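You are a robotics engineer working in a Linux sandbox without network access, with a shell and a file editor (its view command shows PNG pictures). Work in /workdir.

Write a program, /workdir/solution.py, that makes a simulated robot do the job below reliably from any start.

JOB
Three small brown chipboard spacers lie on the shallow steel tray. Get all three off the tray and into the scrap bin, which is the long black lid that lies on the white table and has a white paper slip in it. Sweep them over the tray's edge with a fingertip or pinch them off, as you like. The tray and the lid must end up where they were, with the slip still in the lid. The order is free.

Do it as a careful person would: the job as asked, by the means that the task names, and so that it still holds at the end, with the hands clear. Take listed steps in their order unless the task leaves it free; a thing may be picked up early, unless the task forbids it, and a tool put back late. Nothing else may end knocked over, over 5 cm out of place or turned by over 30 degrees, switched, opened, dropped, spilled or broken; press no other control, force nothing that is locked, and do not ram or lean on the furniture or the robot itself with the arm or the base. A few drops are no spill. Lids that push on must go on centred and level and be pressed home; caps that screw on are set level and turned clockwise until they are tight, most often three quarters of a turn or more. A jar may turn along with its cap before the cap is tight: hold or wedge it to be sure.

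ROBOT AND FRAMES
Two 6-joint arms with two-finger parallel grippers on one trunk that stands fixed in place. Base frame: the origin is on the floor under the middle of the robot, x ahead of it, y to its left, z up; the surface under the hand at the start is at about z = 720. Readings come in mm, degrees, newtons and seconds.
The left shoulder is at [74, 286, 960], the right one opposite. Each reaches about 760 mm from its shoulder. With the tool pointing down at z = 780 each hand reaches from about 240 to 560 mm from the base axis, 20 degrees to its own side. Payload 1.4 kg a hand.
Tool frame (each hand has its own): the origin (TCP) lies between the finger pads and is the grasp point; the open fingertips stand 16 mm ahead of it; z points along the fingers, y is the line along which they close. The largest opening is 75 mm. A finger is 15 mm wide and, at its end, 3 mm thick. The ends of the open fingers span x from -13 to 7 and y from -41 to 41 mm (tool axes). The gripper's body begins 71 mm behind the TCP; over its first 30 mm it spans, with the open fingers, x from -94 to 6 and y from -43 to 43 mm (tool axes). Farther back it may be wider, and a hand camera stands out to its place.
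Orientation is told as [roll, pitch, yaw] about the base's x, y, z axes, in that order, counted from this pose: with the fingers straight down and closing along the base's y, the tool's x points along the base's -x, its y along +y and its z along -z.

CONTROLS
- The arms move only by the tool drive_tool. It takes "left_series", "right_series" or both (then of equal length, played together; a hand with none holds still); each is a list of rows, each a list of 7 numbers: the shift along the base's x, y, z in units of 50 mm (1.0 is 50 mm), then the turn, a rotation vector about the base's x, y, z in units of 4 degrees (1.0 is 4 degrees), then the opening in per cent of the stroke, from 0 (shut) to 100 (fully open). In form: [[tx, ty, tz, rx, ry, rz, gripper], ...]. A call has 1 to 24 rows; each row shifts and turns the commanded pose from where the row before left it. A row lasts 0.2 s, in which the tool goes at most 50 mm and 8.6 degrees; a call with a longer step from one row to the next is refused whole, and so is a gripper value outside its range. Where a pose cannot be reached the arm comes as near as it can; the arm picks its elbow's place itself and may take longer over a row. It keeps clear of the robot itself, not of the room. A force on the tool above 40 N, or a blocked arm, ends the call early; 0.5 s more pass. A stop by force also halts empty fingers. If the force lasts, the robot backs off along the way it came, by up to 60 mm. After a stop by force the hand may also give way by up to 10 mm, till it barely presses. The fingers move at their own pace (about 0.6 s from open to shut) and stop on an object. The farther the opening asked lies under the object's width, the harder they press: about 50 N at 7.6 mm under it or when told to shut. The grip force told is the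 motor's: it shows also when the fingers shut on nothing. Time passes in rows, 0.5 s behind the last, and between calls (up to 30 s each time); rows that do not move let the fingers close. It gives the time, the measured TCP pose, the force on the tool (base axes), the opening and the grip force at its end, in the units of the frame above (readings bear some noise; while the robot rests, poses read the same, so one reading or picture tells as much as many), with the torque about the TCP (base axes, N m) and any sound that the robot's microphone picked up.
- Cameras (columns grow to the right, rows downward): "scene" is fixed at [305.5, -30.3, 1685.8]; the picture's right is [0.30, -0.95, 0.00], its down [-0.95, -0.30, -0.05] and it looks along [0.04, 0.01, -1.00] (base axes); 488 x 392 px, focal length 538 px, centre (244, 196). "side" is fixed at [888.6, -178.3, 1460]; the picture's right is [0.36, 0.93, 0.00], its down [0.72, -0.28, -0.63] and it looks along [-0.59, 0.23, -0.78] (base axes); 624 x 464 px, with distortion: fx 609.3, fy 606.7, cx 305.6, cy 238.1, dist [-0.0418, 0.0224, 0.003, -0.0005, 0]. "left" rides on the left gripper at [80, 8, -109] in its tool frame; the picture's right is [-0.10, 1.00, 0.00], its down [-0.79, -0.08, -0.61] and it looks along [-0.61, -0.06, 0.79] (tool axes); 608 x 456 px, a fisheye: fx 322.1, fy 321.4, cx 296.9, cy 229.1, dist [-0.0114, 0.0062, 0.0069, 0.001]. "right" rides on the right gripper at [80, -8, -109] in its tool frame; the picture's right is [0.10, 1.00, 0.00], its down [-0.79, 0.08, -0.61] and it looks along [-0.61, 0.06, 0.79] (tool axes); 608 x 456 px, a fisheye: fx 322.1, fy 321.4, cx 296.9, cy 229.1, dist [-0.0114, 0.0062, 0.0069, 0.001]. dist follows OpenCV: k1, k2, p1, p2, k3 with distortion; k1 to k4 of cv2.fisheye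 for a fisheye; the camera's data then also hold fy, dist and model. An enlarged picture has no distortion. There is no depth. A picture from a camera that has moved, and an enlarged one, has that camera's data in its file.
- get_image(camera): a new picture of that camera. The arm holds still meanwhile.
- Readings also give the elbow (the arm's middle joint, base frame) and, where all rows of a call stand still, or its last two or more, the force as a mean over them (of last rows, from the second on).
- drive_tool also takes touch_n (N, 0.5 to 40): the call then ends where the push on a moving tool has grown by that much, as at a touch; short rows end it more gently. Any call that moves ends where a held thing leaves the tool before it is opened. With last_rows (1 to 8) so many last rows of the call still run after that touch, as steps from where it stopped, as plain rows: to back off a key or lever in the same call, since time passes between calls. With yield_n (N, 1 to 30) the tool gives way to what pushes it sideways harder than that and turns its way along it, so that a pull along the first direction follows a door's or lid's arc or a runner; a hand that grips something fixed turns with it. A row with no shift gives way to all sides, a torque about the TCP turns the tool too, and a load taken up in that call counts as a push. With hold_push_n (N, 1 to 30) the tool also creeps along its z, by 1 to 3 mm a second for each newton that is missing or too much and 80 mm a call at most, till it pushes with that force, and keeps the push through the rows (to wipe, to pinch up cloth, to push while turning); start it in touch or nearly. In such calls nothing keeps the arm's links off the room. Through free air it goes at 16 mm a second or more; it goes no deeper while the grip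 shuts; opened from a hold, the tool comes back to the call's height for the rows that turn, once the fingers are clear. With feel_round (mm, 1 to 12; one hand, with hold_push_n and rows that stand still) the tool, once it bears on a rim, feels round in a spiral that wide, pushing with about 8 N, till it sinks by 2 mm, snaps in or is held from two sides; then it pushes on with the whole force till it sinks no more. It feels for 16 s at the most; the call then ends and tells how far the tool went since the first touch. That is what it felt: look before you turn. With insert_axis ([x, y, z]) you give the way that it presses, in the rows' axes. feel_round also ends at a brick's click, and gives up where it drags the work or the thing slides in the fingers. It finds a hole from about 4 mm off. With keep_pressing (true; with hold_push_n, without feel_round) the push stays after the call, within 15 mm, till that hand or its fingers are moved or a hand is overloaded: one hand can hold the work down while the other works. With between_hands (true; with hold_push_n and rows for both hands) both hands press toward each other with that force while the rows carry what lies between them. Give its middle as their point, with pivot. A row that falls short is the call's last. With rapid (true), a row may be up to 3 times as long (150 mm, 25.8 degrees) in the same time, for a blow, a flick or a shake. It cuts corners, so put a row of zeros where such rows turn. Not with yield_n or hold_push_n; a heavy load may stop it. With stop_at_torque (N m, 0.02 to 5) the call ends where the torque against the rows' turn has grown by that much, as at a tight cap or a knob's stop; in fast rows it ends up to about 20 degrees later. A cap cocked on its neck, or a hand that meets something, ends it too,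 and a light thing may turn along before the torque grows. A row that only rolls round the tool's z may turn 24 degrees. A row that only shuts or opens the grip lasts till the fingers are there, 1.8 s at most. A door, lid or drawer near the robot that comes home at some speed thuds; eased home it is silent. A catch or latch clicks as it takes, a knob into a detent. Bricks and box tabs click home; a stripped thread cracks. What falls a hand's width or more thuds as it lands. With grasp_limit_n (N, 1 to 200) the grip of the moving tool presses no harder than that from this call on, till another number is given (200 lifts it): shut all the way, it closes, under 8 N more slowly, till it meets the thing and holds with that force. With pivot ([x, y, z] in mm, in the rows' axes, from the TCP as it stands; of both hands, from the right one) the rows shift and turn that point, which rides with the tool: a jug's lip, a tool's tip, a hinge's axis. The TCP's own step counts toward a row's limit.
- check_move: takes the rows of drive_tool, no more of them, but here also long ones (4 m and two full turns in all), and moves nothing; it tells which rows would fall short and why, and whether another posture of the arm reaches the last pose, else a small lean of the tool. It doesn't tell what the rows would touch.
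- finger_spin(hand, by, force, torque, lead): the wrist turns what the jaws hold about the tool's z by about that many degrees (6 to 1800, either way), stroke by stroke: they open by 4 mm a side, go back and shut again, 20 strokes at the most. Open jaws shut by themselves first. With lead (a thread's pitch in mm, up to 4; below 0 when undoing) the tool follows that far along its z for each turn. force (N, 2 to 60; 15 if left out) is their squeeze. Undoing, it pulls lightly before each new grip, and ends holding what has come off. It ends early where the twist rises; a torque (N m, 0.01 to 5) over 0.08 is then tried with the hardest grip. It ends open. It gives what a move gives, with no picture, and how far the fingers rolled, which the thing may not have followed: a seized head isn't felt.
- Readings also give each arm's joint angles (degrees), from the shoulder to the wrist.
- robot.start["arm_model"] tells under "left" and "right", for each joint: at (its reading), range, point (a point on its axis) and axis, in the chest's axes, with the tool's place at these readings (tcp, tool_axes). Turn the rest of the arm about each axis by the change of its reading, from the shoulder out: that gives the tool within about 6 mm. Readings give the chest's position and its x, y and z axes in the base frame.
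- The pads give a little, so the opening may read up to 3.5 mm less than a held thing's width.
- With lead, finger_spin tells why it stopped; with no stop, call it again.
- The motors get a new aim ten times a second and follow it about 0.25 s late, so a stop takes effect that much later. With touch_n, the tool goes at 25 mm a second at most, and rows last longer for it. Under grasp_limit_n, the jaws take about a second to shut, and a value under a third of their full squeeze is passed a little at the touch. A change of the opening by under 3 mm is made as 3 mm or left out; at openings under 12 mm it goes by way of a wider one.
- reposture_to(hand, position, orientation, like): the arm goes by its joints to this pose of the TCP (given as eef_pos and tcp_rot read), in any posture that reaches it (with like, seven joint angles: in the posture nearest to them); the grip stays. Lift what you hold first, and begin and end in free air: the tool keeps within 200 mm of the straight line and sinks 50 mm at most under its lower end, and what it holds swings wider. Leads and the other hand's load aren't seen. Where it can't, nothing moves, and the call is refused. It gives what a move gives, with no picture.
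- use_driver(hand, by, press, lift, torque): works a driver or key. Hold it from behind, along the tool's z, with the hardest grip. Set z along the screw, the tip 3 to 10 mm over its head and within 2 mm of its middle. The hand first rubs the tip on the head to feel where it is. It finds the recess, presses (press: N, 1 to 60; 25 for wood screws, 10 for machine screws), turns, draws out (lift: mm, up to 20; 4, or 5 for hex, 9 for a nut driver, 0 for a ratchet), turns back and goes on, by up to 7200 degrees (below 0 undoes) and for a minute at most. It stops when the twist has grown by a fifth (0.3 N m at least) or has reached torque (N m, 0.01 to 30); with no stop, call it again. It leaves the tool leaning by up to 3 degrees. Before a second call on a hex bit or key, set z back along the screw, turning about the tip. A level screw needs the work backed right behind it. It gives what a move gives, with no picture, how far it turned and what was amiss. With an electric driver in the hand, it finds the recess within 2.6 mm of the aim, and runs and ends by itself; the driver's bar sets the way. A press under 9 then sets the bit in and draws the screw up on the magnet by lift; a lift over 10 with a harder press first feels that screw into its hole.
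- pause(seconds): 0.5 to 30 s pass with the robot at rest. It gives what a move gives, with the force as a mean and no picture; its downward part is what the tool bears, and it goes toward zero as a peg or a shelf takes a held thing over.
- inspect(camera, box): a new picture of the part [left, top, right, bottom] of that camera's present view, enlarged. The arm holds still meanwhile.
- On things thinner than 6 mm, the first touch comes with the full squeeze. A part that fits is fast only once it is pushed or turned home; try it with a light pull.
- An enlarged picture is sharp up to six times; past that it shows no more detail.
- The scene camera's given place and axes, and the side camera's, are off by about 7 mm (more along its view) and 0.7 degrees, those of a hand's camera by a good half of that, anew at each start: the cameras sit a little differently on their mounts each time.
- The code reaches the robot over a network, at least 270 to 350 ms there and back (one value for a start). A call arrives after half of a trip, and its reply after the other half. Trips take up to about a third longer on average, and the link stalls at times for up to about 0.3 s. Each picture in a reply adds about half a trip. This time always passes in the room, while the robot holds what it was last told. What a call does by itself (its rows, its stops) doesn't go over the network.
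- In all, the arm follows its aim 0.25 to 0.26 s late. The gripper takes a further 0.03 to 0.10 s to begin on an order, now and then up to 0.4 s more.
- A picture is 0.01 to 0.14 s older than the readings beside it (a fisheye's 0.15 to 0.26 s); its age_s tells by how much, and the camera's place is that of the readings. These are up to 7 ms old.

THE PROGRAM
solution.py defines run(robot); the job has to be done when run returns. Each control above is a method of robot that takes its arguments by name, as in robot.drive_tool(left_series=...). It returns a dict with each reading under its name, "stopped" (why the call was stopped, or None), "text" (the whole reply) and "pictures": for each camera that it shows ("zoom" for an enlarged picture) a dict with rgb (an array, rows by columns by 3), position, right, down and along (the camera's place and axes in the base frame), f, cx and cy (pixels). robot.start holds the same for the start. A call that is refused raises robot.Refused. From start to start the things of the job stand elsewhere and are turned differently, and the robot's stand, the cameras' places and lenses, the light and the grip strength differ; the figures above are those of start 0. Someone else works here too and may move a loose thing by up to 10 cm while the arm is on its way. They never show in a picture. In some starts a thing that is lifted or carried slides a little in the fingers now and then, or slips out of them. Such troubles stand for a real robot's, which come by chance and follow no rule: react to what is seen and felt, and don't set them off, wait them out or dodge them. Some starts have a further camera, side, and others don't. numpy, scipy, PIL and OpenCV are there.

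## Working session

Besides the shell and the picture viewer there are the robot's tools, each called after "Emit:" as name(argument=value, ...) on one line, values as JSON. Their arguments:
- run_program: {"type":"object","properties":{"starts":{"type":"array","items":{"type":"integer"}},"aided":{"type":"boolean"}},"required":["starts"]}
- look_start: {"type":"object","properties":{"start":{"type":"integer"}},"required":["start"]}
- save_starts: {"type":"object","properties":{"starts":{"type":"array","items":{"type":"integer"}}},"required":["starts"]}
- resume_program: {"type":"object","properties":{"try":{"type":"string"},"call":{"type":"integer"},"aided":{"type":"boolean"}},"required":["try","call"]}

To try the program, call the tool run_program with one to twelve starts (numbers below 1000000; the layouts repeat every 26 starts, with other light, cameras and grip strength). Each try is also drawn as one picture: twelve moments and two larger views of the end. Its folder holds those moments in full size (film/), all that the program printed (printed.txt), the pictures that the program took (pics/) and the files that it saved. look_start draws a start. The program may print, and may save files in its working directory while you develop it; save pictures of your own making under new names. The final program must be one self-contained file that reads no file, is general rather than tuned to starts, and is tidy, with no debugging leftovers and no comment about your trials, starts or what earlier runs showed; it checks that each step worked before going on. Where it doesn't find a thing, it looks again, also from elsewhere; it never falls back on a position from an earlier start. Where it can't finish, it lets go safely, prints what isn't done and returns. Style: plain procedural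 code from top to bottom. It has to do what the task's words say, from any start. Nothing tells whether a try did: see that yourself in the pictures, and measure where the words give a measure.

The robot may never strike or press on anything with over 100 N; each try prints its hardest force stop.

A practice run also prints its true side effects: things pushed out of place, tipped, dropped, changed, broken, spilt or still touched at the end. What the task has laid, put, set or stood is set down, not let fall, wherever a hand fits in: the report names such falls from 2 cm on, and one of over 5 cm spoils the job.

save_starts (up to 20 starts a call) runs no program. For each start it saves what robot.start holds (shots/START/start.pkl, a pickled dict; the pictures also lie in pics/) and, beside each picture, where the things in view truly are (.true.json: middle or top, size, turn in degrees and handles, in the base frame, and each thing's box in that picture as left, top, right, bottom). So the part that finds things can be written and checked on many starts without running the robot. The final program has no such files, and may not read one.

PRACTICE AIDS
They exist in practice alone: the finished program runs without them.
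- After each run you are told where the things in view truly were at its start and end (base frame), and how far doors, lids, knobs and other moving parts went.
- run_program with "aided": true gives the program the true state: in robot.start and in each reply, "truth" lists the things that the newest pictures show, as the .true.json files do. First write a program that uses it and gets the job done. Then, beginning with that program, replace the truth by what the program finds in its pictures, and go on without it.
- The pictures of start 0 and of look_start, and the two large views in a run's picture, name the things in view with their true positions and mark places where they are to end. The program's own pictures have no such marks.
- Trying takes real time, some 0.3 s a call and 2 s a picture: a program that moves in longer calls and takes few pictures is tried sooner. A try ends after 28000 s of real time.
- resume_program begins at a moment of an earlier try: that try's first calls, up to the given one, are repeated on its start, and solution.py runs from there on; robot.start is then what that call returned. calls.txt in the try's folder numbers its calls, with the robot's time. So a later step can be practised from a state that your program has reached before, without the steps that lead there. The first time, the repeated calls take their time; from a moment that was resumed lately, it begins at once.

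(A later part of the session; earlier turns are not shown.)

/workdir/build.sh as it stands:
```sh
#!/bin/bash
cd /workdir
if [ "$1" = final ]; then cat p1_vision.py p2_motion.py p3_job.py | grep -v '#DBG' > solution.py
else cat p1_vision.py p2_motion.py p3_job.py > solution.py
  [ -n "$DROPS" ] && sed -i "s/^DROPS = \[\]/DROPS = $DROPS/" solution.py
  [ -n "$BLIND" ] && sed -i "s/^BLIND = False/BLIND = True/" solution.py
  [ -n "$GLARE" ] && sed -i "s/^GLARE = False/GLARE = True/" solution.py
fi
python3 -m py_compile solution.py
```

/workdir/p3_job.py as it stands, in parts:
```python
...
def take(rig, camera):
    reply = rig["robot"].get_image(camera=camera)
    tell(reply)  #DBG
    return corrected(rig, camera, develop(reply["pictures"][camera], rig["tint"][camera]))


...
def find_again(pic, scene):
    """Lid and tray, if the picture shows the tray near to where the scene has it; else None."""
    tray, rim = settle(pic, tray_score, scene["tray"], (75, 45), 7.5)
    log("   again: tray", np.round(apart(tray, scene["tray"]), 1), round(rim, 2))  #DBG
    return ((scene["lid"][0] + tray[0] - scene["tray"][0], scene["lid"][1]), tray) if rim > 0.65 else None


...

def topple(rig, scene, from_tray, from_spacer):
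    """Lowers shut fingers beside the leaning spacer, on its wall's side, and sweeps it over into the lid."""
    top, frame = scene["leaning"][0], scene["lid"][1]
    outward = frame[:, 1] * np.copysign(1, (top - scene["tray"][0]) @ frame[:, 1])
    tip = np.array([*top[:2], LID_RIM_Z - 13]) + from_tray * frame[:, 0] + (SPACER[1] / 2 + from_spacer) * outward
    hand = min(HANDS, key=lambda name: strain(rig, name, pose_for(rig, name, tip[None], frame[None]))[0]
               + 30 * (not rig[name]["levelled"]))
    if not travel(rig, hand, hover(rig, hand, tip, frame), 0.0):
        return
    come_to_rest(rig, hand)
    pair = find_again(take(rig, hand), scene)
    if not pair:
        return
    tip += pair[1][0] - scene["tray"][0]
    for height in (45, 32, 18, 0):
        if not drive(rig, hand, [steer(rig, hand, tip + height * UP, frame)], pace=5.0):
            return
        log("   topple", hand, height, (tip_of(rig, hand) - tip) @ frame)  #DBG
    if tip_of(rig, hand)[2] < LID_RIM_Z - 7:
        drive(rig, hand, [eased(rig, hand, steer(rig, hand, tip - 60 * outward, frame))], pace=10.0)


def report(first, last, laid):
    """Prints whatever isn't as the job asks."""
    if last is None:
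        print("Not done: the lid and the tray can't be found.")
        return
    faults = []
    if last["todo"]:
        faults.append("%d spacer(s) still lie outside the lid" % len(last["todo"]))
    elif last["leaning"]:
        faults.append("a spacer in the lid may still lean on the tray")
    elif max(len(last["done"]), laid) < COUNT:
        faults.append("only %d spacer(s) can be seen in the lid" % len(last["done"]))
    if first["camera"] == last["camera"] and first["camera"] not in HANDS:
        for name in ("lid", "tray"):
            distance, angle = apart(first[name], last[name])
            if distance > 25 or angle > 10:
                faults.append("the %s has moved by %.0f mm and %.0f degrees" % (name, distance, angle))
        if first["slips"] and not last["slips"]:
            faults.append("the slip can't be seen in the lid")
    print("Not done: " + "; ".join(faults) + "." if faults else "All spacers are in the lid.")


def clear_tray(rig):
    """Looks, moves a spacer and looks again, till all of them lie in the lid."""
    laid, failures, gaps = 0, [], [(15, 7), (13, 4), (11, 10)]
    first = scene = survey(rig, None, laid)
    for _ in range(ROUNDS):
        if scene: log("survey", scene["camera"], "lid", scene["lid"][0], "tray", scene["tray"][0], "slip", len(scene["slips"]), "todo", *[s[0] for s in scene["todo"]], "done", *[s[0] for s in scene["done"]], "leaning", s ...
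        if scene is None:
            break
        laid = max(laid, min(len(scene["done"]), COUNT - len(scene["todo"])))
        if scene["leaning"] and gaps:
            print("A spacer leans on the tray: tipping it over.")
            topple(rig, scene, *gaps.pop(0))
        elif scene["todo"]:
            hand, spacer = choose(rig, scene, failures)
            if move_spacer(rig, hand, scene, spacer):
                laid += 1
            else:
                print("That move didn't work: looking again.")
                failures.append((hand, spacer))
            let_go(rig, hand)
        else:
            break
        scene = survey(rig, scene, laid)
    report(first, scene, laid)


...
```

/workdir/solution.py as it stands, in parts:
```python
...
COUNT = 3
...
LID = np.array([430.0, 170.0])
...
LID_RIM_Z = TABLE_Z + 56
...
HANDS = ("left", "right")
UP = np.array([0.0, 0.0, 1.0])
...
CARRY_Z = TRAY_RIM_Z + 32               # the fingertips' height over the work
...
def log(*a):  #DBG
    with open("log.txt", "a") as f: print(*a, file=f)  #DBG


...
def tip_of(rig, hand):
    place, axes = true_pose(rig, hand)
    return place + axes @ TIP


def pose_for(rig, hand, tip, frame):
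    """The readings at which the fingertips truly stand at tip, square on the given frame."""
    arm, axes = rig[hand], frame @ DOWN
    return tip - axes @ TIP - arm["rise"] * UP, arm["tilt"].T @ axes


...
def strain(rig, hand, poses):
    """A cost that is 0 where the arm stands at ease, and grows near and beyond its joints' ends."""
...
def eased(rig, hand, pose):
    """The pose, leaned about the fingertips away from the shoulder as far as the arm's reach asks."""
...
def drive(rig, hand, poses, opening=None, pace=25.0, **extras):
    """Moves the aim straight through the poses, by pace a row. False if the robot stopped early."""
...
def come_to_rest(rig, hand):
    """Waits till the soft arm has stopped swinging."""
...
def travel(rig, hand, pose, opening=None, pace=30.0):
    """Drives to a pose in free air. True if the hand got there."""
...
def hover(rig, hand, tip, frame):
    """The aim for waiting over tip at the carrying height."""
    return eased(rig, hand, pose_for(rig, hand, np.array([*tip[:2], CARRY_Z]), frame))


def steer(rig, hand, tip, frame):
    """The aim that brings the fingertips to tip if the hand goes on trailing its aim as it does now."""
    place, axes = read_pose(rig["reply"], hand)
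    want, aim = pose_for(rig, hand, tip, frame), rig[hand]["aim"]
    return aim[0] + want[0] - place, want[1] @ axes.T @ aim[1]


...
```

View /workdir/view/a.png

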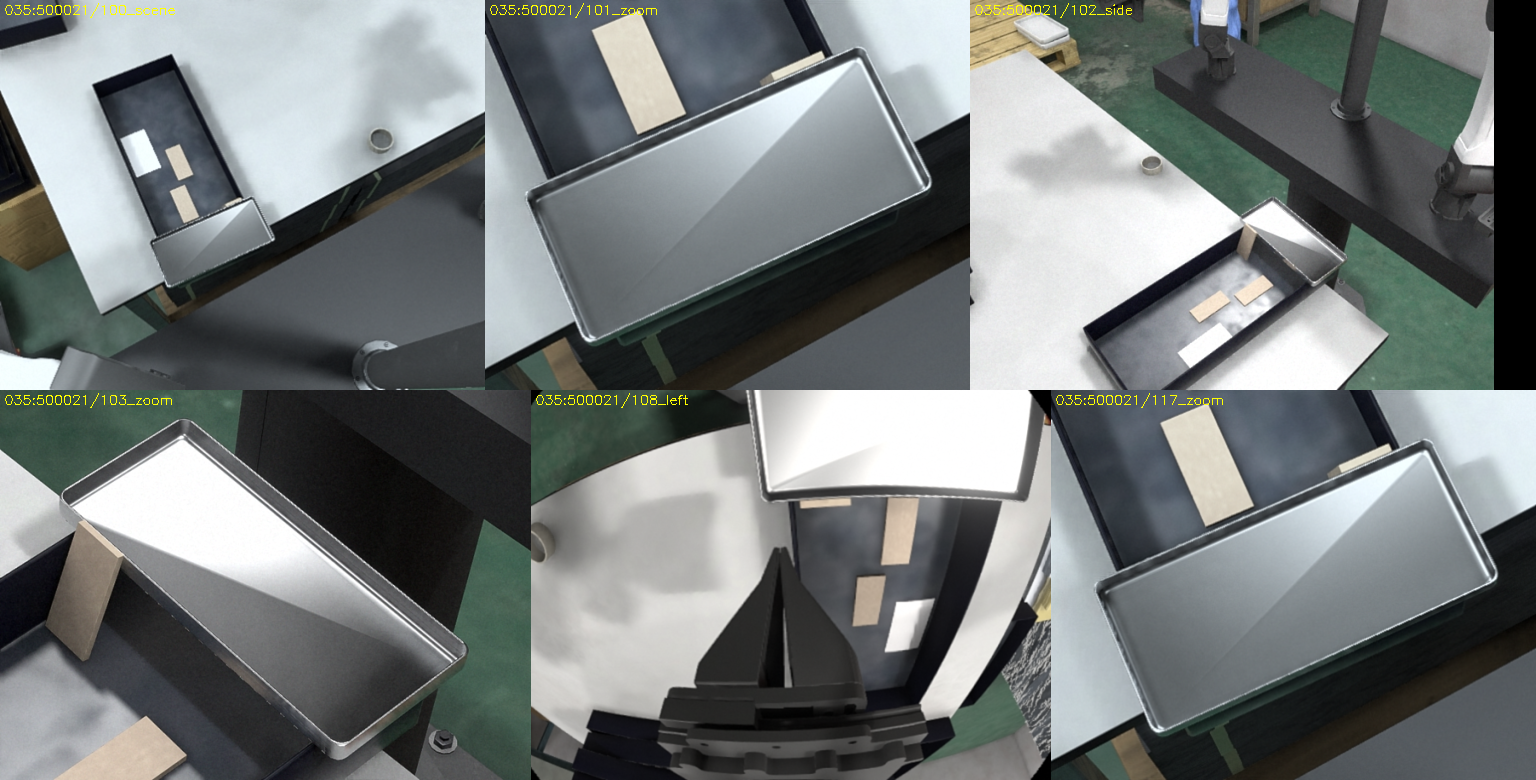

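```bash
cd /workdir && python3 - <<'E'
s=open('p3_job.py').read()
a=s.index('def topple('); b=s.index('def report(')
s=s[:a]+'''def topple(rig, scene, from_tray):
    """Lowers shut fingers beside the leaning spacer, on its wall's side, and sweeps it over into the lid.

    Where the fingers don't fit in between the two, they begin over the wall, closer to the tray.
    """
    top, frame = scene["leaning"][0], scene["lid"][1]
    outward = frame[:, 1] * np.copysign(1, (top - scene["tray"][0]) @ frame[:, 1])
    end = np.array([*top[:2], LID_RIM_Z - 13]) + from_tray * frame[:, 0] - 38 * outward
    tip = end + 60 * outward
    if (tip - scene["lid"][0]) @ outward > LID[1] / 2 - 10:
        tip += 15 * UP - 3 * frame[:, 0]
    hand = min(HANDS, key=lambda name: strain(rig, name, pose_for(rig, name, tip[None], frame[None]))[0]
               + 30 * (not rig[name]["levelled"]))
    if not travel(rig, hand, hover(rig, hand, tip, frame), 0.0):
        return
    come_to_rest(rig, hand)
    pair = find_again(take(rig, hand), scene)
    if not pair:
        return
    offset = pair[1][0] - scene["tray"][0]
    for height in (h for h in (45, 32, 18, 0) if tip[2] + h < CARRY_Z - 10):
        if not drive(rig, hand, [steer(rig, hand, tip + offset + height * UP, frame)], pace=5.0):
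            return
        log("   topple", hand, height, round(tip[2]), (tip_of(rig, hand) - tip - offset) @ frame)  #DBG
    if tip_of(rig, hand)[2] < tip[2] + 6:
        drive(rig, hand, [eased(rig, hand, steer(rig, hand, end + offset, frame))], pace=10.0)


'''+s[b:]
s=s.replace("[(15, 7), (13, 4), (11, 10)]","[15, 13, 11]").replace("topple(rig, scene, *gaps.pop(0))","topple(rig, scene, gaps.pop(0))")
s=s.replace('''        laid = max(laid, min(len(scene["done"]), COUNT - len(scene["todo"])))
''','''        laid = max(laid, min(len(scene["done"]), COUNT - len(scene["todo"])) - len(scene["leaning"]))
''')
open('p3_job.py','w').write(s)
E
DROPS="[None,(48,0)]" ./build.sh && grep -n "^DROPS" solution.py
```

```text
41:DROPS = [None,(48,0)]  #DBG
```

Emit:
run_program(starts=[500001,500002,500004,500006,500008,500010,500013,500017,500019,500021], aided=true)

```text
start 500001: the program ran to its end; ended at 158 s after 92 calls; force stops 0; side effects: none; picture: runs/036_start500001/film.png
truly, at the start (base frame, mm): chipboard offcut middle [267.0, 136.0, 782.0], turned 21.0 degrees; long black lid middle [386.0, -5.0, 748.0], turned 21.0 degrees; chipboard offcut middle [323.0, 158.0, 782.0], turned 21.0 degrees; chipboard offcut middle [378.0, 180.0, 782.0], turned 21.0 degrees; steel glue dish middle [323.0, 158.0, 783.0], turned -69.0 degrees; white paper slip middle [456.0, -45.0, 725.0], its own corners [[449.0, -96.0, 724.0], [496.0, -78.0, 724.0], [463.0, 6.0, 724.0], [416.0, -12.0, 724.0]], 100% lying open; empty tape core middle [312.0, -320.0, 729.0], turned 90.0 degrees
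truly, at the end (base frame, mm): chipboard offcut middle [346.0, 108.0, 729.0], turned -72.0 degrees; long black lid middle [386.0, -5.0, 748.0], turned 21.0 degrees; chipboard offcut middle [349.0, 64.0, 726.0], turned 23.0 degrees; chipboard offcut middle [381.0, -12.0, 726.0], turned 21.0 degrees; empty tape core middle [312.0, -320.0, 729.0], turned 90.0 degrees; steel glue dish middle [324.0, 162.0, 783.0], turned -70.0 degrees
That move didn't work: looking again.
A spacer leans on the tray: tipping it over.
All spacers are in the lid.

start 500002: the program ran to its end; ended at 191 s after 114 calls; force stops 0; side effects: none; picture: runs/036_start500002/film.png
truly, at the start (base frame, mm): chipboard offcut middle [273.0, 91.0, 782.0], turned 69.0 degrees; long black lid middle [458.0, 84.0, 748.0], turned 69.0 degrees; chipboard offcut middle [295.0, 147.0, 782.0], turned 69.0 degrees; chipboard offcut middle [316.0, 203.0, 782.0], turned 69.0 degrees; steel glue dish middle [295.0, 147.0, 783.0], turned -21.0 degrees; empty tape core middle [353.0, -270.0, 729.0], turned 90.0 degrees; white paper slip middle [535.0, 109.0, 725.0], its own corners [[568.0, 70.0, 724.0], [585.0, 116.0, 724.0], [501.0, 149.0, 724.0], [484.0, 102.0, 724.0]], 100% lying open
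truly, at the end (base frame, mm): chipboard offcut middle [470.0, 63.0, 726.0], turned 69.0 degrees; long black lid middle [458.0, 84.0, 748.0], turned 69.0 degrees; chipboard offcut middle [380.0, 89.0, 726.0], turned 65.0 degrees; chipboard offcut middle [386.0, 136.0, 726.0], turned 69.0 degrees; empty tape core middle [353.0, -270.0, 729.0], turned 90.0 degrees; steel glue dish middle [293.0, 147.0, 783.0], turned -21.0 degrees
That move didn't work: looking again.
All spacers are in the lid.

start 500004: the program ran to its end; ended at 150 s after 91 calls; force stops 0; side effects: none; picture: runs/036_start500004/film.png
truly, at the start (base frame, mm): chipboard offcut middle [265.0, 155.0, 782.0], turned 90.0 degrees; long black lid middle [440.0, 213.0, 748.0], turned 90.0 degrees; chipboard offcut middle [265.0, 215.0, 782.0], turned 90.0 degrees; chipboard offcut middle [266.0, 275.0, 782.0], turned 90.0 degrees; steel glue dish middle [265.0, 215.0, 783.0], turned 0.0 degrees; empty tape core middle [335.0, -220.0, 729.0], turned 90.0 degrees; white paper slip middle [503.0, 263.0, 725.0], its own corners [[548.0, 238.0, 724.0], [548.0, 288.0, 724.0], [458.0, 289.0, 724.0], [458.0, 239.0, 724.0]], 100% lying open
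truly, at the end (base frame, mm): chipboard offcut middle [455.0, 196.0, 726.0], turned 90.0 degrees; long black lid middle [440.0, 213.0, 748.0], turned 90.0 degrees; chipboard offcut middle [363.0, 203.0, 726.0], turned 90.0 degrees; chipboard offcut middle [321.0, 216.0, 729.0], turned -178.0 degrees; steel glue dish middle [261.0, 214.0, 783.0], turned 1.0 degrees; empty tape core middle [335.0, -220.0, 729.0], turned 90.0 degrees
That move didn't work: looking again.
A spacer leans on the tray: tipping it over.
A spacer has slipped out of the fingers.
That move didn't work: looking again.
All spacers are in the lid.

start 500006: the program ran to its end; ended at 195 s after 113 calls; force stops 0; side effects: none; picture: runs/036_start500006/film.png
truly, at the start (base frame, mm): chipboard offcut middle [545.0, -140.0, 782.0], turned -176.0 degrees; long black lid middle [473.0, 30.0, 748.0], turned -176.0 degrees; chipboard offcut middle [485.0, -144.0, 782.0], turned -176.0 degrees; chipboard offcut middle [426.0, -149.0, 782.0], turned -176.0 degrees; white paper slip middle [418.0, 89.0, 725.0], its own corners [[440.0, 135.0, 724.0], [390.0, 132.0, 724.0], [396.0, 42.0, 724.0], [446.0, 46.0, 724.0]], 100% lying open; steel glue dish middle [485.0, -144.0, 783.0], turned 94.0 degrees; empty tape core middle [450.0, -438.0, 729.0], turned 90.0 degrees
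truly, at the end (base frame, mm): chipboard offcut middle [481.0, 44.0, 726.0], turned -175.0 degrees; long black lid middle [472.0, 30.0, 748.0], turned -176.0 degrees; chipboard offcut middle [448.0, -50.0, 726.0], turned -175.0 degrees; chipboard offcut middle [430.0, -66.0, 730.0], turned -177.0 degrees; empty tape core middle [450.0, -438.0, 729.0], turned 90.0 degrees
That move didn't work: looking again.
All spacers are in the lid.

start 500008: the program ran to its end; ended at 153 s after 83 calls; force stops 0; side effects: none; picture: runs/036_start500008/film.png
truly, at the start (base frame, mm): chipboard offcut middle [563.0, -202.0, 782.0], turned -158.0 degrees; long black lid middle [441.0, -63.0, 748.0], turned -158.0 degrees; chipboard offcut middle [507.0, -225.0, 782.0], turned -158.0 degrees; chipboard offcut middle [452.0, -247.0, 782.0], turned -158.0 degrees; white paper slip middle [370.0, -24.0, 725.0], its own corners [[376.0, 27.0, 724.0], [330.0, 8.0, 724.0], [364.0, -75.0, 724.0], [410.0, -57.0, 724.0]], 100% lying open; steel glue dish middle [507.0, -225.0, 783.0], turned 112.0 degrees; empty tape core middle [500.0, -385.0, 729.0], turned 90.0 degrees
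truly, at the end (base frame, mm): chipboard offcut middle [525.0, -112.0, 726.0], turned -158.0 degrees; long black lid middle [441.0, -63.0, 748.0], turned -158.0 degrees; chipboard offcut middle [451.0, -135.0, 726.0], turned -158.0 degrees; chipboard offcut middle [447.0, -46.0, 726.0], turned -157.0 degrees; empty tape core middle [500.0, -385.0, 729.0], turned 90.0 degrees
That move didn't work: looking again.
All spacers are in the lid.

start 500010: the program ran to its end; ended at 168 s after 90 calls; force stops 0; side effects: none; picture: runs/036_start500010/film.png
truly, at the start (base frame, mm): chipboard offcut middle [407.0, 59.0, 782.0], turned -20.0 degrees; long black lid middle [403.0, -126.0, 748.0], turned -20.0 degrees; chipboard offcut middle [463.0, 38.0, 782.0], turned -20.0 degrees; chipboard offcut middle [520.0, 18.0, 782.0], turned -20.0 degrees; white paper slip middle [429.0, -202.0, 725.0], its own corners [[390.0, -236.0, 724.0], [437.0, -253.0, 724.0], [468.0, -168.0, 724.0], [421.0, -151.0, 724.0]], 100% lying open; steel glue dish middle [463.0, 38.0, 783.0], turned -110.0 degrees; empty tape core middle [450.0, -413.0, 729.0], turned 90.0 degrees
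truly, at the end (base frame, mm): chipboard offcut middle [416.0, -19.0, 731.0], turned -87.0 degrees; long black lid middle [403.0, -126.0, 748.0], turned -20.0 degrees; chipboard offcut middle [408.0, -46.0, 726.0], turned -24.0 degrees; chipboard offcut middle [378.0, -136.0, 726.0], turned -20.0 degrees; empty tape core middle [450.0, -413.0, 729.0], turned 90.0 degrees; white paper slip middle [430.0, -202.0, 725.0], its own corners [[391.0, -236.0, 724.0], [437.0, -253.0, 724.0], [469.0, -169.0, 724.0], [422.0, -151.0, 724.0]], 100% lying open
That move didn't work: looking again.
A spacer leans on the tray: tipping it over.
All spacers are in the lid.

start 500013: the program ran to its end; ended at 147 s after 80 calls; force stops 0; side effects: none; picture: runs/036_start500013/film.png
truly, at the start (base frame, mm): chipboard offcut middle [398.0, -57.0, 782.0], turned 168.0 degrees; long black lid middle [377.0, 127.0, 748.0], turned 168.0 degrees; chipboard offcut middle [340.0, -44.0, 782.0], turned 168.0 degrees; chipboard offcut middle [281.0, -31.0, 782.0], turned 168.0 degrees; steel glue dish middle [340.0, -44.0, 783.0], turned 78.0 degrees; white paper slip middle [341.0, 199.0, 725.0], its own corners [[375.0, 238.0, 724.0], [326.0, 248.0, 724.0], [307.0, 160.0, 724.0], [356.0, 150.0, 724.0]], 100% lying open; empty tape core middle [501.0, -220.0, 729.0], turned 90.0 degrees
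truly, at the end (base frame, mm): chipboard offcut middle [389.0, 139.0, 726.0], turned 168.0 degrees; long black lid middle [377.0, 127.0, 748.0], turned 168.0 degrees; chipboard offcut middle [347.0, 50.0, 726.0], turned 168.0 degrees; chipboard offcut middle [298.0, 65.0, 726.0], turned 168.0 degrees; white paper slip middle [341.0, 199.0, 725.0], its own corners [[375.0, 238.0, 724.0], [326.0, 248.0, 724.0], [307.0, 160.0, 724.0], [356.0, 150.0, 724.0]], 100% lying open
That move didn't work: looking again.
All spacers are in the lid.

start 500017: the program ran to its end; ended at 153 s after 84 calls; force stops 0; side effects: none; picture: runs/036_start500017/film.png
truly, at the start (base frame, mm): chipboard offcut middle [429.0, -87.0, 782.0], turned 107.0 degrees; long black lid middle [578.0, 22.0, 748.0], turned 107.0 degrees; chipboard offcut middle [411.0, -29.0, 782.0], turned 107.0 degrees; chipboard offcut middle [393.0, 28.0, 782.0], turned 107.0 degrees; steel glue dish middle [411.0, -29.0, 783.0], turned 17.0 degrees; empty tape core middle [450.0, -277.0, 729.0], turned 90.0 degrees; white paper slip middle [623.0, 89.0, 725.0], its own corners [[673.0, 78.0, 724.0], [659.0, 126.0, 724.0], [573.0, 100.0, 724.0], [587.0, 52.0, 724.0]], 100% lying open
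truly, at the end (base frame, mm): chipboard offcut middle [507.0, -27.0, 726.0], turned 107.0 degrees; long black lid middle [578.0, 22.0, 748.0], turned 107.0 degrees; chipboard offcut middle [545.0, 32.0, 726.0], turned 110.0 degrees; chipboard offcut middle [489.0, 22.0, 729.0], turned 107.0 degrees; empty tape core middle [450.0, -277.0, 729.0], turned 90.0 degrees
That move didn't work: looking again.
All spacers are in the lid.

start 500019: the program ran to its end; ended at 143 s after 83 calls; force stops 0; side effects: none; picture: runs/036_start500019/film.png
truly, at the start (base frame, mm): chipboard offcut middle [505.0, 383.0, 782.0], turned -46.0 degrees; long black lid middle [422.0, 218.0, 748.0], turned -46.0 degrees; chipboard offcut middle [547.0, 340.0, 782.0], turned -46.0 degrees; chipboard offcut middle [589.0, 297.0, 782.0], turned -46.0 degrees; white paper slip middle [413.0, 138.0, 725.0], its own corners [[363.0, 124.0, 724.0], [398.0, 89.0, 724.0], [462.0, 152.0, 724.0], [428.0, 187.0, 724.0]], 100% lying open; empty tape core middle [450.0, -167.0, 729.0], turned 90.0 degrees
truly, at the end (base frame, mm): chipboard offcut middle [450.0, 326.0, 726.0], turned -45.0 degrees; long black lid middle [422.0, 218.0, 748.0], turned -46.0 degrees; chipboard offcut middle [436.0, 251.0, 726.0], turned -45.0 degrees; chipboard offcut middle [379.0, 193.0, 726.0], turned -46.0 degrees; steel glue dish middle [552.0, 338.0, 783.0], turned -136.0 degrees
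That move didn't work: looking again.
All spacers are in the lid.

start 500021: the program ran to its end; ended at 207 s after 121 calls; force stops 0; side effects: none; picture: runs/036_start500021/film.png
truly, at the start (base frame, mm): chipboard offcut middle [265.0, 60.0, 782.0], turned 86.0 degrees; long black lid middle [443.0, 109.0, 748.0], turned 86.0 degrees; chipboard offcut middle [269.0, 120.0, 782.0], turned 86.0 degrees; chipboard offcut middle [273.0, 180.0, 782.0], turned 86.0 degrees; steel glue dish middle [269.0, 120.0, 783.0], turned -4.0 degrees; empty tape core middle [304.0, -270.0, 729.0], turned 90.0 degrees; white paper slip middle [509.0, 156.0, 725.0], its own corners [[552.0, 128.0, 724.0], [555.0, 178.0, 724.0], [465.0, 183.0, 724.0], [462.0, 134.0, 724.0]], 100% lying open
truly, at the end (base frame, mm): chipboard offcut middle [541.0, 81.0, 726.0], turned 85.0 degrees; long black lid middle [443.0, 109.0, 748.0], turned 86.0 degrees; chipboard offcut middle [371.0, 128.0, 726.0], turned 85.0 degrees; chipboard offcut middle [454.0, 97.0, 726.0], turned 86.0 degrees; empty tape core middle [304.0, -270.0, 729.0], turned 90.0 degrees; steel glue dish middle [267.0, 120.0, 783.0], turned -3.0 degrees
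That move didn't work: looking again.
All spacers are in the lid.
```

```bash
cd /workdir && grep -h "topple" runs/036_start*/log.txt | cut -c1-120; DROPS="[None,None,(49,0)]" ./build.sh && grep -n "^DROPS" solution.py
```

```text
   topple left 32 778 [ 2.7  1.  33.2]
   topple left 18 778 [ 0.8 -0.9 18.8]
   topple left 0 778 [1.  0.1 1.2]
   topple left 32 778 [-2.4 -0.5 32.4]
   topple left 18 778 [ 4.7  0.6 19.7]
   topple left 0 778 [1.2 0.7 0.7]
   topple left 32 778 [ 3.4  0.7 35. ]
   topple left 18 778 [ 0.4  0.7 17.2]
   topple left 0 778 [-0.6 -1.7 -0.1]
41:DROPS = [None,None,(49,0)]  #DBG
```

Emit:
run_program(starts=[500003,500005,500007,500009,500011,500012,500014,500016,500018,500021], aided=true)

```text
start 500003: the program ran to its end; ended at 236 s after 136 calls; force stops 0; side effects: none; picture: runs/037_start500003/film.png
truly, at the start (base frame, mm): chipboard offcut middle [280.0, -52.0, 782.0], turned 102.0 degrees; long black lid middle [439.0, 43.0, 748.0], turned 102.0 degrees; chipboard offcut middle [268.0, 7.0, 782.0], turned 102.0 degrees; chipboard offcut middle [256.0, 66.0, 782.0], turned 102.0 degrees; steel glue dish middle [268.0, 7.0, 783.0], turned 12.0 degrees; white paper slip middle [490.0, 105.0, 725.0], its own corners [[539.0, 90.0, 724.0], [529.0, 139.0, 724.0], [441.0, 121.0, 724.0], [451.0, 72.0, 724.0]], 100% lying open; empty tape core middle [450.0, -215.0, 729.0], turned 90.0 degrees
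truly, at the end (base frame, mm): chipboard offcut middle [454.0, 36.0, 726.0], turned 102.0 degrees; long black lid middle [439.0, 43.0, 748.0], turned 102.0 degrees; chipboard offcut middle [369.0, 18.0, 726.0], turned 101.0 degrees; chipboard offcut middle [533.0, 45.0, 726.0], turned 102.0 degrees
A spacer has slipped out of the fingers.
That move didn't work: looking again.
That move didn't work: looking again.
All spacers are in the lid.

start 500005: the program ran to its end; ended at 274 s after 151 calls; force stops 0; side effects: none; picture: runs/037_start500005/film.png
truly, at the start (base frame, mm): chipboard offcut middle [304.0, 70.0, 782.0], turned 26.0 degrees; long black lid middle [435.0, -60.0, 748.0], turned 26.0 degrees; chipboard offcut middle [358.0, 97.0, 782.0], turned 26.0 degrees; chipboard offcut middle [412.0, 123.0, 782.0], turned 26.0 degrees; steel glue dish middle [358.0, 97.0, 783.0], turned -64.0 degrees; white paper slip middle [508.0, -94.0, 725.0], its own corners [[506.0, -145.0, 724.0], [550.0, -123.0, 724.0], [511.0, -42.0, 724.0], [466.0, -64.0, 724.0]], 100% lying open
truly, at the end (base frame, mm): chipboard offcut middle [428.0, -79.0, 726.0], turned 25.0 degrees; long black lid middle [435.0, -60.0, 748.0], turned 26.0 degrees; chipboard offcut middle [414.0, 9.0, 726.0], turned 27.0 degrees; chipboard offcut middle [394.0, -22.0, 729.0], turned 24.0 degrees; empty tape core middle [450.0, -414.0, 729.0], turned 90.0 degrees
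That move didn't work: looking again.
That move didn't work: looking again.
That move didn't work: looking again.
That move didn't work: looking again.
That move didn't work: looking again.
All spacers are in the lid.

start 500007: the program ran to its end; ended at 224 s after 124 calls; force stops 0; side effects: black lid was pushed out of place; picture: runs/037_start500007/film.png
truly, at the start (base frame, mm): chipboard offcut middle [356.0, 263.0, 782.0], turned 3.0 degrees; long black lid middle [425.0, 92.0, 748.0], turned 3.0 degrees; chipboard offcut middle [416.0, 266.0, 782.0], turned 3.0 degrees; chipboard offcut middle [475.0, 270.0, 782.0], turned 3.0 degrees; steel glue dish middle [416.0, 267.0, 783.0], turned -87.0 degrees; white paper slip middle [479.0, 32.0, 725.0], its own corners [[457.0, -14.0, 724.0], [506.0, -11.0, 724.0], [502.0, 79.0, 724.0], [452.0, 76.0, 724.0]], 100% lying open; empty tape core middle [355.0, -320.0, 729.0], turned 90.0 degrees
truly, at the end (base frame, mm): chipboard offcut middle [474.0, 194.0, 756.0], turned -15.0 degrees; long black lid middle [505.0, 67.0, 748.0], turned -13.0 degrees; chipboard offcut middle [523.0, 146.0, 726.0], turned -13.0 degrees; chipboard offcut middle [495.0, 65.0, 726.0], turned -13.0 degrees; empty tape core middle [355.0, -320.0, 729.0], turned 90.0 degrees
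That move didn't work: looking again.
A spacer leans on the tray: tipping it over.
A spacer leans on the tray: tipping it over.
A spacer leans on the tray: tipping it over.
Not done: a spacer in the lid may still lean on the tray; the lid has moved by 85 mm and 16 degrees; the tray has moved by 130 mm and 18 degrees.

start 500009: the program ran to its end; ended at 191 s after 115 calls; force stops 0; side effects: none; picture: runs/037_start500009/film.png
truly, at the start (base frame, mm): chipboard offcut middle [318.0, 31.0, 782.0], turned 88.0 degrees; long black lid middle [494.0, 86.0, 748.0], turned 89.0 degrees; chipboard offcut middle [319.0, 91.0, 782.0], turned 88.0 degrees; chipboard offcut middle [321.0, 151.0, 782.0], turned 88.0 degrees; steel glue dish middle [319.0, 91.0, 783.0], turned -1.0 degrees; white paper slip middle [558.0, 135.0, 725.0], its own corners [[602.0, 109.0, 724.0], [603.0, 159.0, 724.0], [514.0, 161.0, 724.0], [512.0, 111.0, 724.0]], 100% lying open
truly, at the end (base frame, mm): chipboard offcut middle [502.0, 79.0, 726.0], turned 89.0 degrees; long black lid middle [494.0, 86.0, 748.0], turned 89.0 degrees; chipboard offcut middle [421.0, 80.0, 726.0], turned 90.0 degrees; chipboard offcut middle [404.0, 126.0, 726.0], turned 88.0 degrees; empty tape core middle [450.0, -366.0, 729.0], turned 90.0 degrees
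That move didn't work: looking again.
All spacers are in the lid.

start 500011: the program ran to its end; ended at 152 s after 86 calls; force stops 0; side effects: none; picture: runs/037_start500011/film.png
truly, at the start (base frame, mm): chipboard offcut middle [363.0, 112.0, 782.0], turned -1.0 degrees; long black lid middle [419.0, -64.0, 748.0], turned -1.0 degrees; chipboard offcut middle [423.0, 111.0, 782.0], turned -1.0 degrees; chipboard offcut middle [483.0, 110.0, 782.0], turned -1.0 degrees; steel glue dish middle [423.0, 111.0, 783.0], turned -91.0 degrees; white paper slip middle [468.0, -127.0, 725.0], its own corners [[443.0, -172.0, 724.0], [493.0, -173.0, 724.0], [494.0, -83.0, 724.0], [444.0, -82.0, 724.0]], 100% lying open; empty tape core middle [450.0, -380.0, 729.0], turned 90.0 degrees
truly, at the end (base frame, mm): chipboard offcut middle [359.0, 9.0, 726.0], turned -1.0 degrees; long black lid middle [419.0, -64.0, 748.0], turned -1.0 degrees; chipboard offcut middle [409.0, 7.0, 726.0], turned -2.0 degrees; chipboard offcut middle [399.0, -76.0, 726.0], turned -2.0 degrees; empty tape core middle [450.0, -380.0, 729.0], turned 90.0 degrees
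That move didn't work: looking again.
All spacers are in the lid.

start 500012: the program ran to its end; ended at 146 s after 82 calls; force stops 0; side effects: none; picture: runs/037_start500012/film.png
truly, at the start (base frame, mm): chipboard offcut middle [471.0, 250.0, 782.0], turned -26.0 degrees; long black lid middle [449.0, 67.0, 748.0], turned -26.0 degrees; chipboard offcut middle [525.0, 224.0, 782.0], turned -26.0 degrees; chipboard offcut middle [579.0, 198.0, 782.0], turned -26.0 degrees; steel glue dish middle [525.0, 224.0, 783.0], turned -116.0 degrees; white paper slip middle [467.0, -11.0, 725.0], its own corners [[425.0, -41.0, 724.0], [470.0, -63.0, 724.0], [510.0, 18.0, 724.0], [465.0, 40.0, 724.0]], 100% lying open; empty tape core middle [450.0, -214.0, 729.0], turned 90.0 degrees
truly, at the end (base frame, mm): chipboard offcut middle [427.0, 59.0, 726.0], turned -26.0 degrees; long black lid middle [449.0, 67.0, 748.0], turned -26.0 degrees; chipboard offcut middle [463.0, 136.0, 726.0], turned -26.0 degrees; chipboard offcut middle [535.0, 112.0, 726.0], turned -26.0 degrees; empty tape core middle [450.0, -214.0, 729.0], turned 90.0 degrees
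That move didn't work: looking again.
All spacers are in the lid.

start 500014: the program ran to its end; ended at 169 s after 97 calls; force stops 0; side effects: none; picture: runs/037_start500014/film.png
truly, at the start (base frame, mm): chipboard offcut middle [328.0, 311.0, 782.0], turned 8.0 degrees; long black lid middle [412.0, 147.0, 748.0], turned 8.0 degrees; chipboard offcut middle [387.0, 320.0, 782.0], turned 8.0 degrees; chipboard offcut middle [446.0, 329.0, 782.0], turned 8.0 degrees; steel glue dish middle [387.0, 320.0, 783.0], turned -82.0 degrees; white paper slip middle [471.0, 92.0, 725.0], its own corners [[453.0, 44.0, 724.0], [502.0, 51.0, 724.0], [489.0, 140.0, 724.0], [440.0, 133.0, 724.0]], 100% lying open; empty tape core middle [450.0, -169.0, 729.0], turned 90.0 degrees
truly, at the end (base frame, mm): chipboard offcut middle [396.0, 136.0, 726.0], turned 9.0 degrees; long black lid middle [412.0, 147.0, 748.0], turned 8.0 degrees; chipboard offcut middle [407.0, 221.0, 726.0], turned 9.0 degrees; chipboard offcut middle [391.0, 261.0, 729.0], turned 96.0 degrees; steel glue dish middle [388.0, 322.0, 783.0], turned -81.0 degrees
That move didn't work: looking again.
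A spacer leans on the tray: tipping it over.
All spacers are in the lid.

start 500016: the program ran to its end; ended at 196 s after 112 calls; force stops 0; side effects: none; picture: runs/037_start500016/film.png
truly, at the start (base frame, mm): chipboard offcut middle [493.0, -87.0, 782.0], turned -176.0 degrees; long black lid middle [419.0, 83.0, 748.0], turned -175.0 degrees; chipboard offcut middle [433.0, -91.0, 782.0], turned -176.0 degrees; chipboard offcut middle [373.0, -96.0, 782.0], turned -176.0 degrees; steel glue dish middle [433.0, -91.0, 783.0], turned 95.0 degrees; empty tape core middle [349.0, -220.0, 729.0], turned 90.0 degrees; white paper slip middle [364.0, 141.0, 725.0], its own corners [[385.0, 188.0, 724.0], [335.0, 184.0, 724.0], [342.0, 95.0, 724.0], [392.0, 98.0, 724.0]], 100% lying open
truly, at the end (base frame, mm): chipboard offcut middle [446.0, 2.0, 726.0], turned -176.0 degrees; long black lid middle [419.0, 83.0, 748.0], turned -175.0 degrees; chipboard offcut middle [406.0, 13.0, 726.0], turned -179.0 degrees; chipboard offcut middle [430.0, 101.0, 726.0], turned -177.0 degrees; empty tape core middle [349.0, -220.0, 729.0], turned 90.0 degrees
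That move didn't work: looking again.
All spacers are in the lid.

start 500018: the program ran to its end; ended at 206 s after 111 calls; force stops 0; side effects: none; picture: runs/037_start500018/film.png
truly, at the start (base frame, mm): chipboard offcut middle [320.0, -101.0, 782.0], turned 115.0 degrees; long black lid middle [452.0, 28.0, 748.0], turned 115.0 degrees; chipboard offcut middle [294.0, -47.0, 782.0], turned 115.0 degrees; chipboard offcut middle [269.0, 7.0, 782.0], turned 115.0 degrees; steel glue dish middle [294.0, -47.0, 783.0], turned 25.0 degrees; empty tape core middle [322.0, -270.0, 729.0], turned 90.0 degrees; white paper slip middle [487.0, 101.0, 725.0], its own corners [[538.0, 98.0, 724.0], [516.0, 143.0, 724.0], [435.0, 104.0, 724.0], [457.0, 59.0, 724.0]], 100% lying open
truly, at the end (base frame, mm): chipboard offcut middle [525.0, 54.0, 726.0], turned 116.0 degrees; long black lid middle [452.0, 28.0, 748.0], turned 116.0 degrees; chipboard offcut middle [374.0, 11.0, 726.0], turned 116.0 degrees; chipboard offcut middle [462.0, 18.0, 726.0], turned 115.0 degrees; empty tape core middle [322.0, -270.0, 729.0], turned 90.0 degrees
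That move didn't work: looking again.
All spacers are in the lid.

start 500021: the program ran to its end; ended at 196 s after 113 calls; force stops 0; side effects: none; picture: runs/037_start500021/film.png
truly, at the start (base frame, mm): chipboard offcut middle [265.0, 60.0, 782.0], turned 86.0 degrees; long black lid middle [443.0, 109.0, 748.0], turned 86.0 degrees; chipboard offcut middle [269.0, 120.0, 782.0], turned 86.0 degrees; chipboard offcut middle [273.0, 180.0, 782.0], turned 86.0 degrees; steel glue dish middle [269.0, 120.0, 783.0], turned -4.0 degrees; empty tape core middle [304.0, -270.0, 729.0], turned 90.0 degrees; white paper slip middle [509.0, 156.0, 725.0], its own corners [[552.0, 128.0, 724.0], [555.0, 178.0, 724.0], [465.0, 183.0, 724.0], [462.0, 134.0, 724.0]], 100% lying open
truly, at the end (base frame, mm): chipboard offcut middle [537.0, 83.0, 726.0], turned 85.0 degrees; long black lid middle [443.0, 109.0, 748.0], turned 86.0 degrees; chipboard offcut middle [371.0, 128.0, 726.0], turned 85.0 degrees; chipboard offcut middle [454.0, 99.0, 726.0], turned 85.0 degrees; empty tape core middle [304.0, -270.0, 729.0], turned 90.0 degrees; steel glue dish middle [266.0, 120.0, 783.0], turned -4.0 degrees
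That move didn't work: looking again.
All spacers are in the lid.
```

```bash
cd /workdir && grep -n -A60 "DROPPED" runs/037_start500007/log.txt | cut -c1-230; ls runs/037_start500007/pics | grep png | tr '\n' ' '
```

```text
115:DROPPED (49, 0)
116-      150.7 left aim [ 190.  460. 1000.] read [187.9, 458.7, 998.7] [0.2, -0.4, -0.4] tip [187.7 459.6 984.8] F [-1.0, -2.2, -2.8] w 75.0 q4 108.3 80.0  
117-   TRUTH core[355,-320,729]/90 dish[415,267,783]/-87 lid[425,92,748]/3 offcut[357,203,757]/3/tilt66 offcut[416,87,726]/3 offcut[420,173,726]/3
118-   lid/tray [430.   93.1 776. ] 0.85 0.92 1.6666666666666667
119-   on tray 1 [] []
120-   lean [  1. -62.  65.]
121-survey scene lid [430.   93.1 776. ] tray [419.9 267.8 790. ] slip 1 todo done [422.   87.1 728. ] [424.  175.1 728. ] leaning [array([360.8, 219.1, 787.4])]
122-      157.4 left aim [339.6 205.8 835.9] read [337.2, 207.5, 836.1] [1.2, -3.1, -89.6] tip [337.3 207.5 822.2] F [-1.2, 0.4, 0.3] w 19.2 q4 121.9 41.0  
123-   TRUTH core[355,-320,729]/90 dish[415,267,783]/-87 lid[425,92,748]/3 offcut[357,203,757]/3/tilt66 offcut[416,87,726]/3 offcut[420,173,726]/3 slip[479,32,725]/0
124-   again: tray [13.3  0.6] 0.9
125-      161.2 left aim [333.6 194.1 823.8] read [336.2, 193.8, 828.6] [1.7, -3.4, -89.9] tip [336.4 193.7 814.7] F [-0.7, 2.1, 1.3] w 0.0 q4 122.0 38.8  
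126-   topple left 32 778 [ 2.   5.  36.7]
127-      162.9 left aim [328.7 195.7 805. ] read [330.8, 196.4, 808.5] [0.6, -3.0, -89.7] tip [330.7 196.4 794.6] F [-0.4, 0.2, 1.8] w 0.0 q4 124.1 35.3  
128-   topple left 18 778 [-1.1 -0.6 16.6]
129-      164.6 left aim [329.2 194.7 788.4] read [330.8, 194.6, 791.9] [1.1, -3.3, -89.4] tip [330.9 194.6 778. ] F [-1.6, 1.2, 1.8] w 0.0 q4 125.8 30.6  
130-   topple left 0 778 [ 0.8 -0.5  0. ]
131-      166.8 left aim [389.8 196.2 773.4] read [380.1, 198.5, 777.6] [-1.0, -2.6, -89.7] tip [379.5 198.6 763.7] F [-5.1, 1.1, 2.1] w 0.0 q4 112.4 35.5  
132-      169.2 left aim [389.8 196.2 845.9] read [386.5, 197.5, 840.8] [-0.4, -2.9, -89.8] tip [386.1 197.6 826.9] F [-0.7, -0.3, -4.2] w 0.0 q4 106.3 48.0  
133-      172.7 left aim [ 190.  460. 1000.] read [189.3, 459.8, 1001.3] [0.5, -0.4, -0.4] tip [189.1 460.8 987.5] F [-0.3, -1.0, -1.9] w 74.7 q4 107.4 80.3  
134-   TRUTH core[355,-320,729]/90 dish[472,261,783]/-93 lid[464,86,748]/-3 offcut[409,204,757]/-3/tilt66 offcut[454,82,726]/-3 offcut[468,167,726]/-3
135-   lid/tray [468.4  87.6 776. ] 0.85 0.65 1.0
136-   lid/tray [468.8  87.4 776. ] 0.85 0.86 1.0
137-   on tray 1 [] []
138-   lean [  1.  -60.9  67.1]
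139-survey scene lid [468.8  87.4 776. ] tray [476.6 261.  790. ] slip 1 todo done [458.8  83.4 728. ] [472.8 169.4 728. ] leaning [array([413.5, 219.2, 788.4])]
140-      179.2 left aim [391.  210.4 835.9] read [390.5, 215.2, 840.8] [1.8, -2.8, -96.1] tip [390.6 215.3 826.9] F [1.3, 0.6, 0.5] w 23.6 q4 110.6 44.8  
141-   TRUTH core[355,-320,729]/90 dish[472,261,783]/-93 lid[464,86,748]/-3 offcut[409,204,757]/-3/tilt66 offcut[454,82,726]/-3 offcut[468,167,726]/-3 slip[512,21,725]/0
142-   again: tray [9.  0.6] 0.94
143-      184.5 left aim [385.2 199.6 819.9] read [388.1, 202.0, 825.5] [1.5, -3.1, -96.3] tip [388.2 202.  811.6] F [-0.7, 1.1, 0.7] w 0.0 q4 111.3 42.1  
144-   topple left 32 778 [ 0.9  2.4 33.6]
145-      186.2 left aim [382.9 200.7 804.2] read [386.1, 202.1, 810.1] [1.5, -3.1, -96.3] tip [386.2 202.1 796.2] F [0.7, 0.1, 1.6] w 0.0 q4 113.1 38.8  
146-   topple left 18 778 [ 0.9  0.4 18.2]
147-      187.9 left aim [382.6 201.6 786. ] read [384.9, 202.2, 792.3] [1.6, -3.2, -96.3] tip [385.  202.2 778.4] F [0.5, 0.7, 2.5] w 0.0 q4 114.9 34.8  
148-   topple left 0 778 [ 0.9 -0.8  0.4]
149-      190.2 left aim [443.2 196.3 770.6] read [419.8, 203.1, 788.3] [-4.2, -1.4, -95.3] tip [418.3 203.6 774.5] F [-9.0, 1.4, 9.2] w 0.0 q4 97.5 47.3  
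150-      192.6 left aim [443.2 196.3 845.8] read [439.6, 199.0, 840.1] [-0.7, -2.3, -96.1] tip [439.1 199.2 826.2] F [-0.3, -1.1, -3.2] w 0.0 q4 91.8 54.0  
151-      196.2 left aim [ 190.  460. 1000.] read [188.9, 460.8, 999.8] [0.1, 0.2, -0.2] tip [188.5 461.7 985.9] F [-2.0, -3.4, -3.1] w 74.7 q4 107.3 80.5  
152-   TRUTH core[355,-320,729]/90 dish[509,253,783]/-98 lid[486,78,748]/-8 offcut[441,201,757]/-8/tilt66 offcut[475,75,726]/-8 offcut[496,159,726]/-8
153-   lid/tray [490.8  81.1 776. ] 0.85 0.86 1.0
154-   on tray 1 [] []
155-   lean [  1.  -58.2  65.4]
156-survey scene lid [490.8  81.1 776. ] tray [511.5 254.9 790. ] slip 1 todo done [480.8  77.1 728. ] [500.8 159.1 728. ] leaning [array([447.5, 218.5, 787.6])]
157-      202.8 left aim [424.6 213.6 835.9] read [423.9, 215.4, 840.3] [2.1, -2.7, -100.7] tip [424.1 215.4 826.4] F [3.4, -0.3, -0.1] w 25.1 q4 102.7 47.4  
158-   TRUTH core[355,-320,729]/90 dish[509,253,783]/-98 lid[486,78,748]/-8 offcut[441,201,757]/-8/tilt66 offcut[475,75,726]/-8 offcut[496,159,726]/-8 slip[527,9,725]/0
159-   again: tray [10.1  0.6] 0.9
160-      209.3 left aim [422.  203.5 820.6] read [422.1, 205.4, 824.7] [1.5, -2.9, -101.3] tip [422.1 205.4 810.8] F [-4.5, 2.1, 1.3] w 0.0 q4 103.1 45.3  
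161-   topple left 32 778 [-1.5 -0.1 32.8]
162-      210.7 left aim [421.9 201.9 805.7] read [424.2, 203.1, 812.4] [1.8, -3.0, -101.3] tip [424.3 203.1 798.5] F [0.9, 0.0, 1.8] w 0.0 q4 103.8 42.7  
163-   topple left 18 778 [ 0.5  2.4 20.5]
164-      212.7 left aim [419.7 202.7 785.2] read [422.8, 202.7, 792.5] [1.8, -3.0, -101.3] tip [422.9 202.7 778.6] F [0.9, -0.5, 0.8] w 0.0 q4 105.6 38.7  
165-   topple left 0 778 [1.1 1.  0.6]
166-      215.0 left aim [477.9 192.5 769.6] read [456.9, 198.9, 788.3] [-3.0, -1.5, -100.1] tip [455.7 199.5 774.5] F [-9.6, 1.2, 8.6] w 0.0 q4 87.8 50.7  
167-      217.3 left aim [477.9 192.5 845.8] read [474.3, 194.4, 840.2] [0.0, -2.1, -101.0] tip [473.9 194.7 826.3] F [5.4, -1.6, -2.8] w 0.0 q4 81.4 57.8  
168-      221.2 left aim [ 190.  460. 1000.] read [187.5, 458.0, 1000.9] [-0.3, 0.6, -0.2] tip [187.  458.8 987. ] F [-1.6, -2.0, -4.4] w 75.0 q4 107.2 81.2  
169-   TRUTH core[355,-320,729]/90 lid[505,67,748]/-13 offcut[474,194,756]/-15/tilt63 offcut[495,65,726]/-13 offcut[523,146,726]/-13
170-   lid/tray [511.6  71.1 776. ] 0.84 0.94 1.0
171-   on tray 1 [] []
172-   lean [  1. -58.  62.]
173-survey scene lid [511.6  71.1 776. ] tray [548.9 243.5 790. ] slip 1 todo done [499.6  67.1 728. ] [527.6 149.1 728. ] leaning [array([482.2, 212.7, 785.7])]
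000_left.png 000_right.png 000_scene.png 000_side.png 004_scene.png 005_zoom.png 009_zoom.png 010_zoom.png 011_left.png 016_zoom.png 020_zoom.png 046_scene.png 047_zoom.png 051_zoom.png 052_zoom.png 053_left.png 057_zoom.png 083_scene.png 084_zoom.png 089_zoom.png 090_zoom.png 091_left.png 095_zoom.png 098_zoom.png 109_scene.png 110_zoom.png 113_left.png 122_scene.png 123_zoom.png 127_left.png 136_scene.png 137_zoom.png 143_left.png 151_scene.png 152_zoom.png 
```

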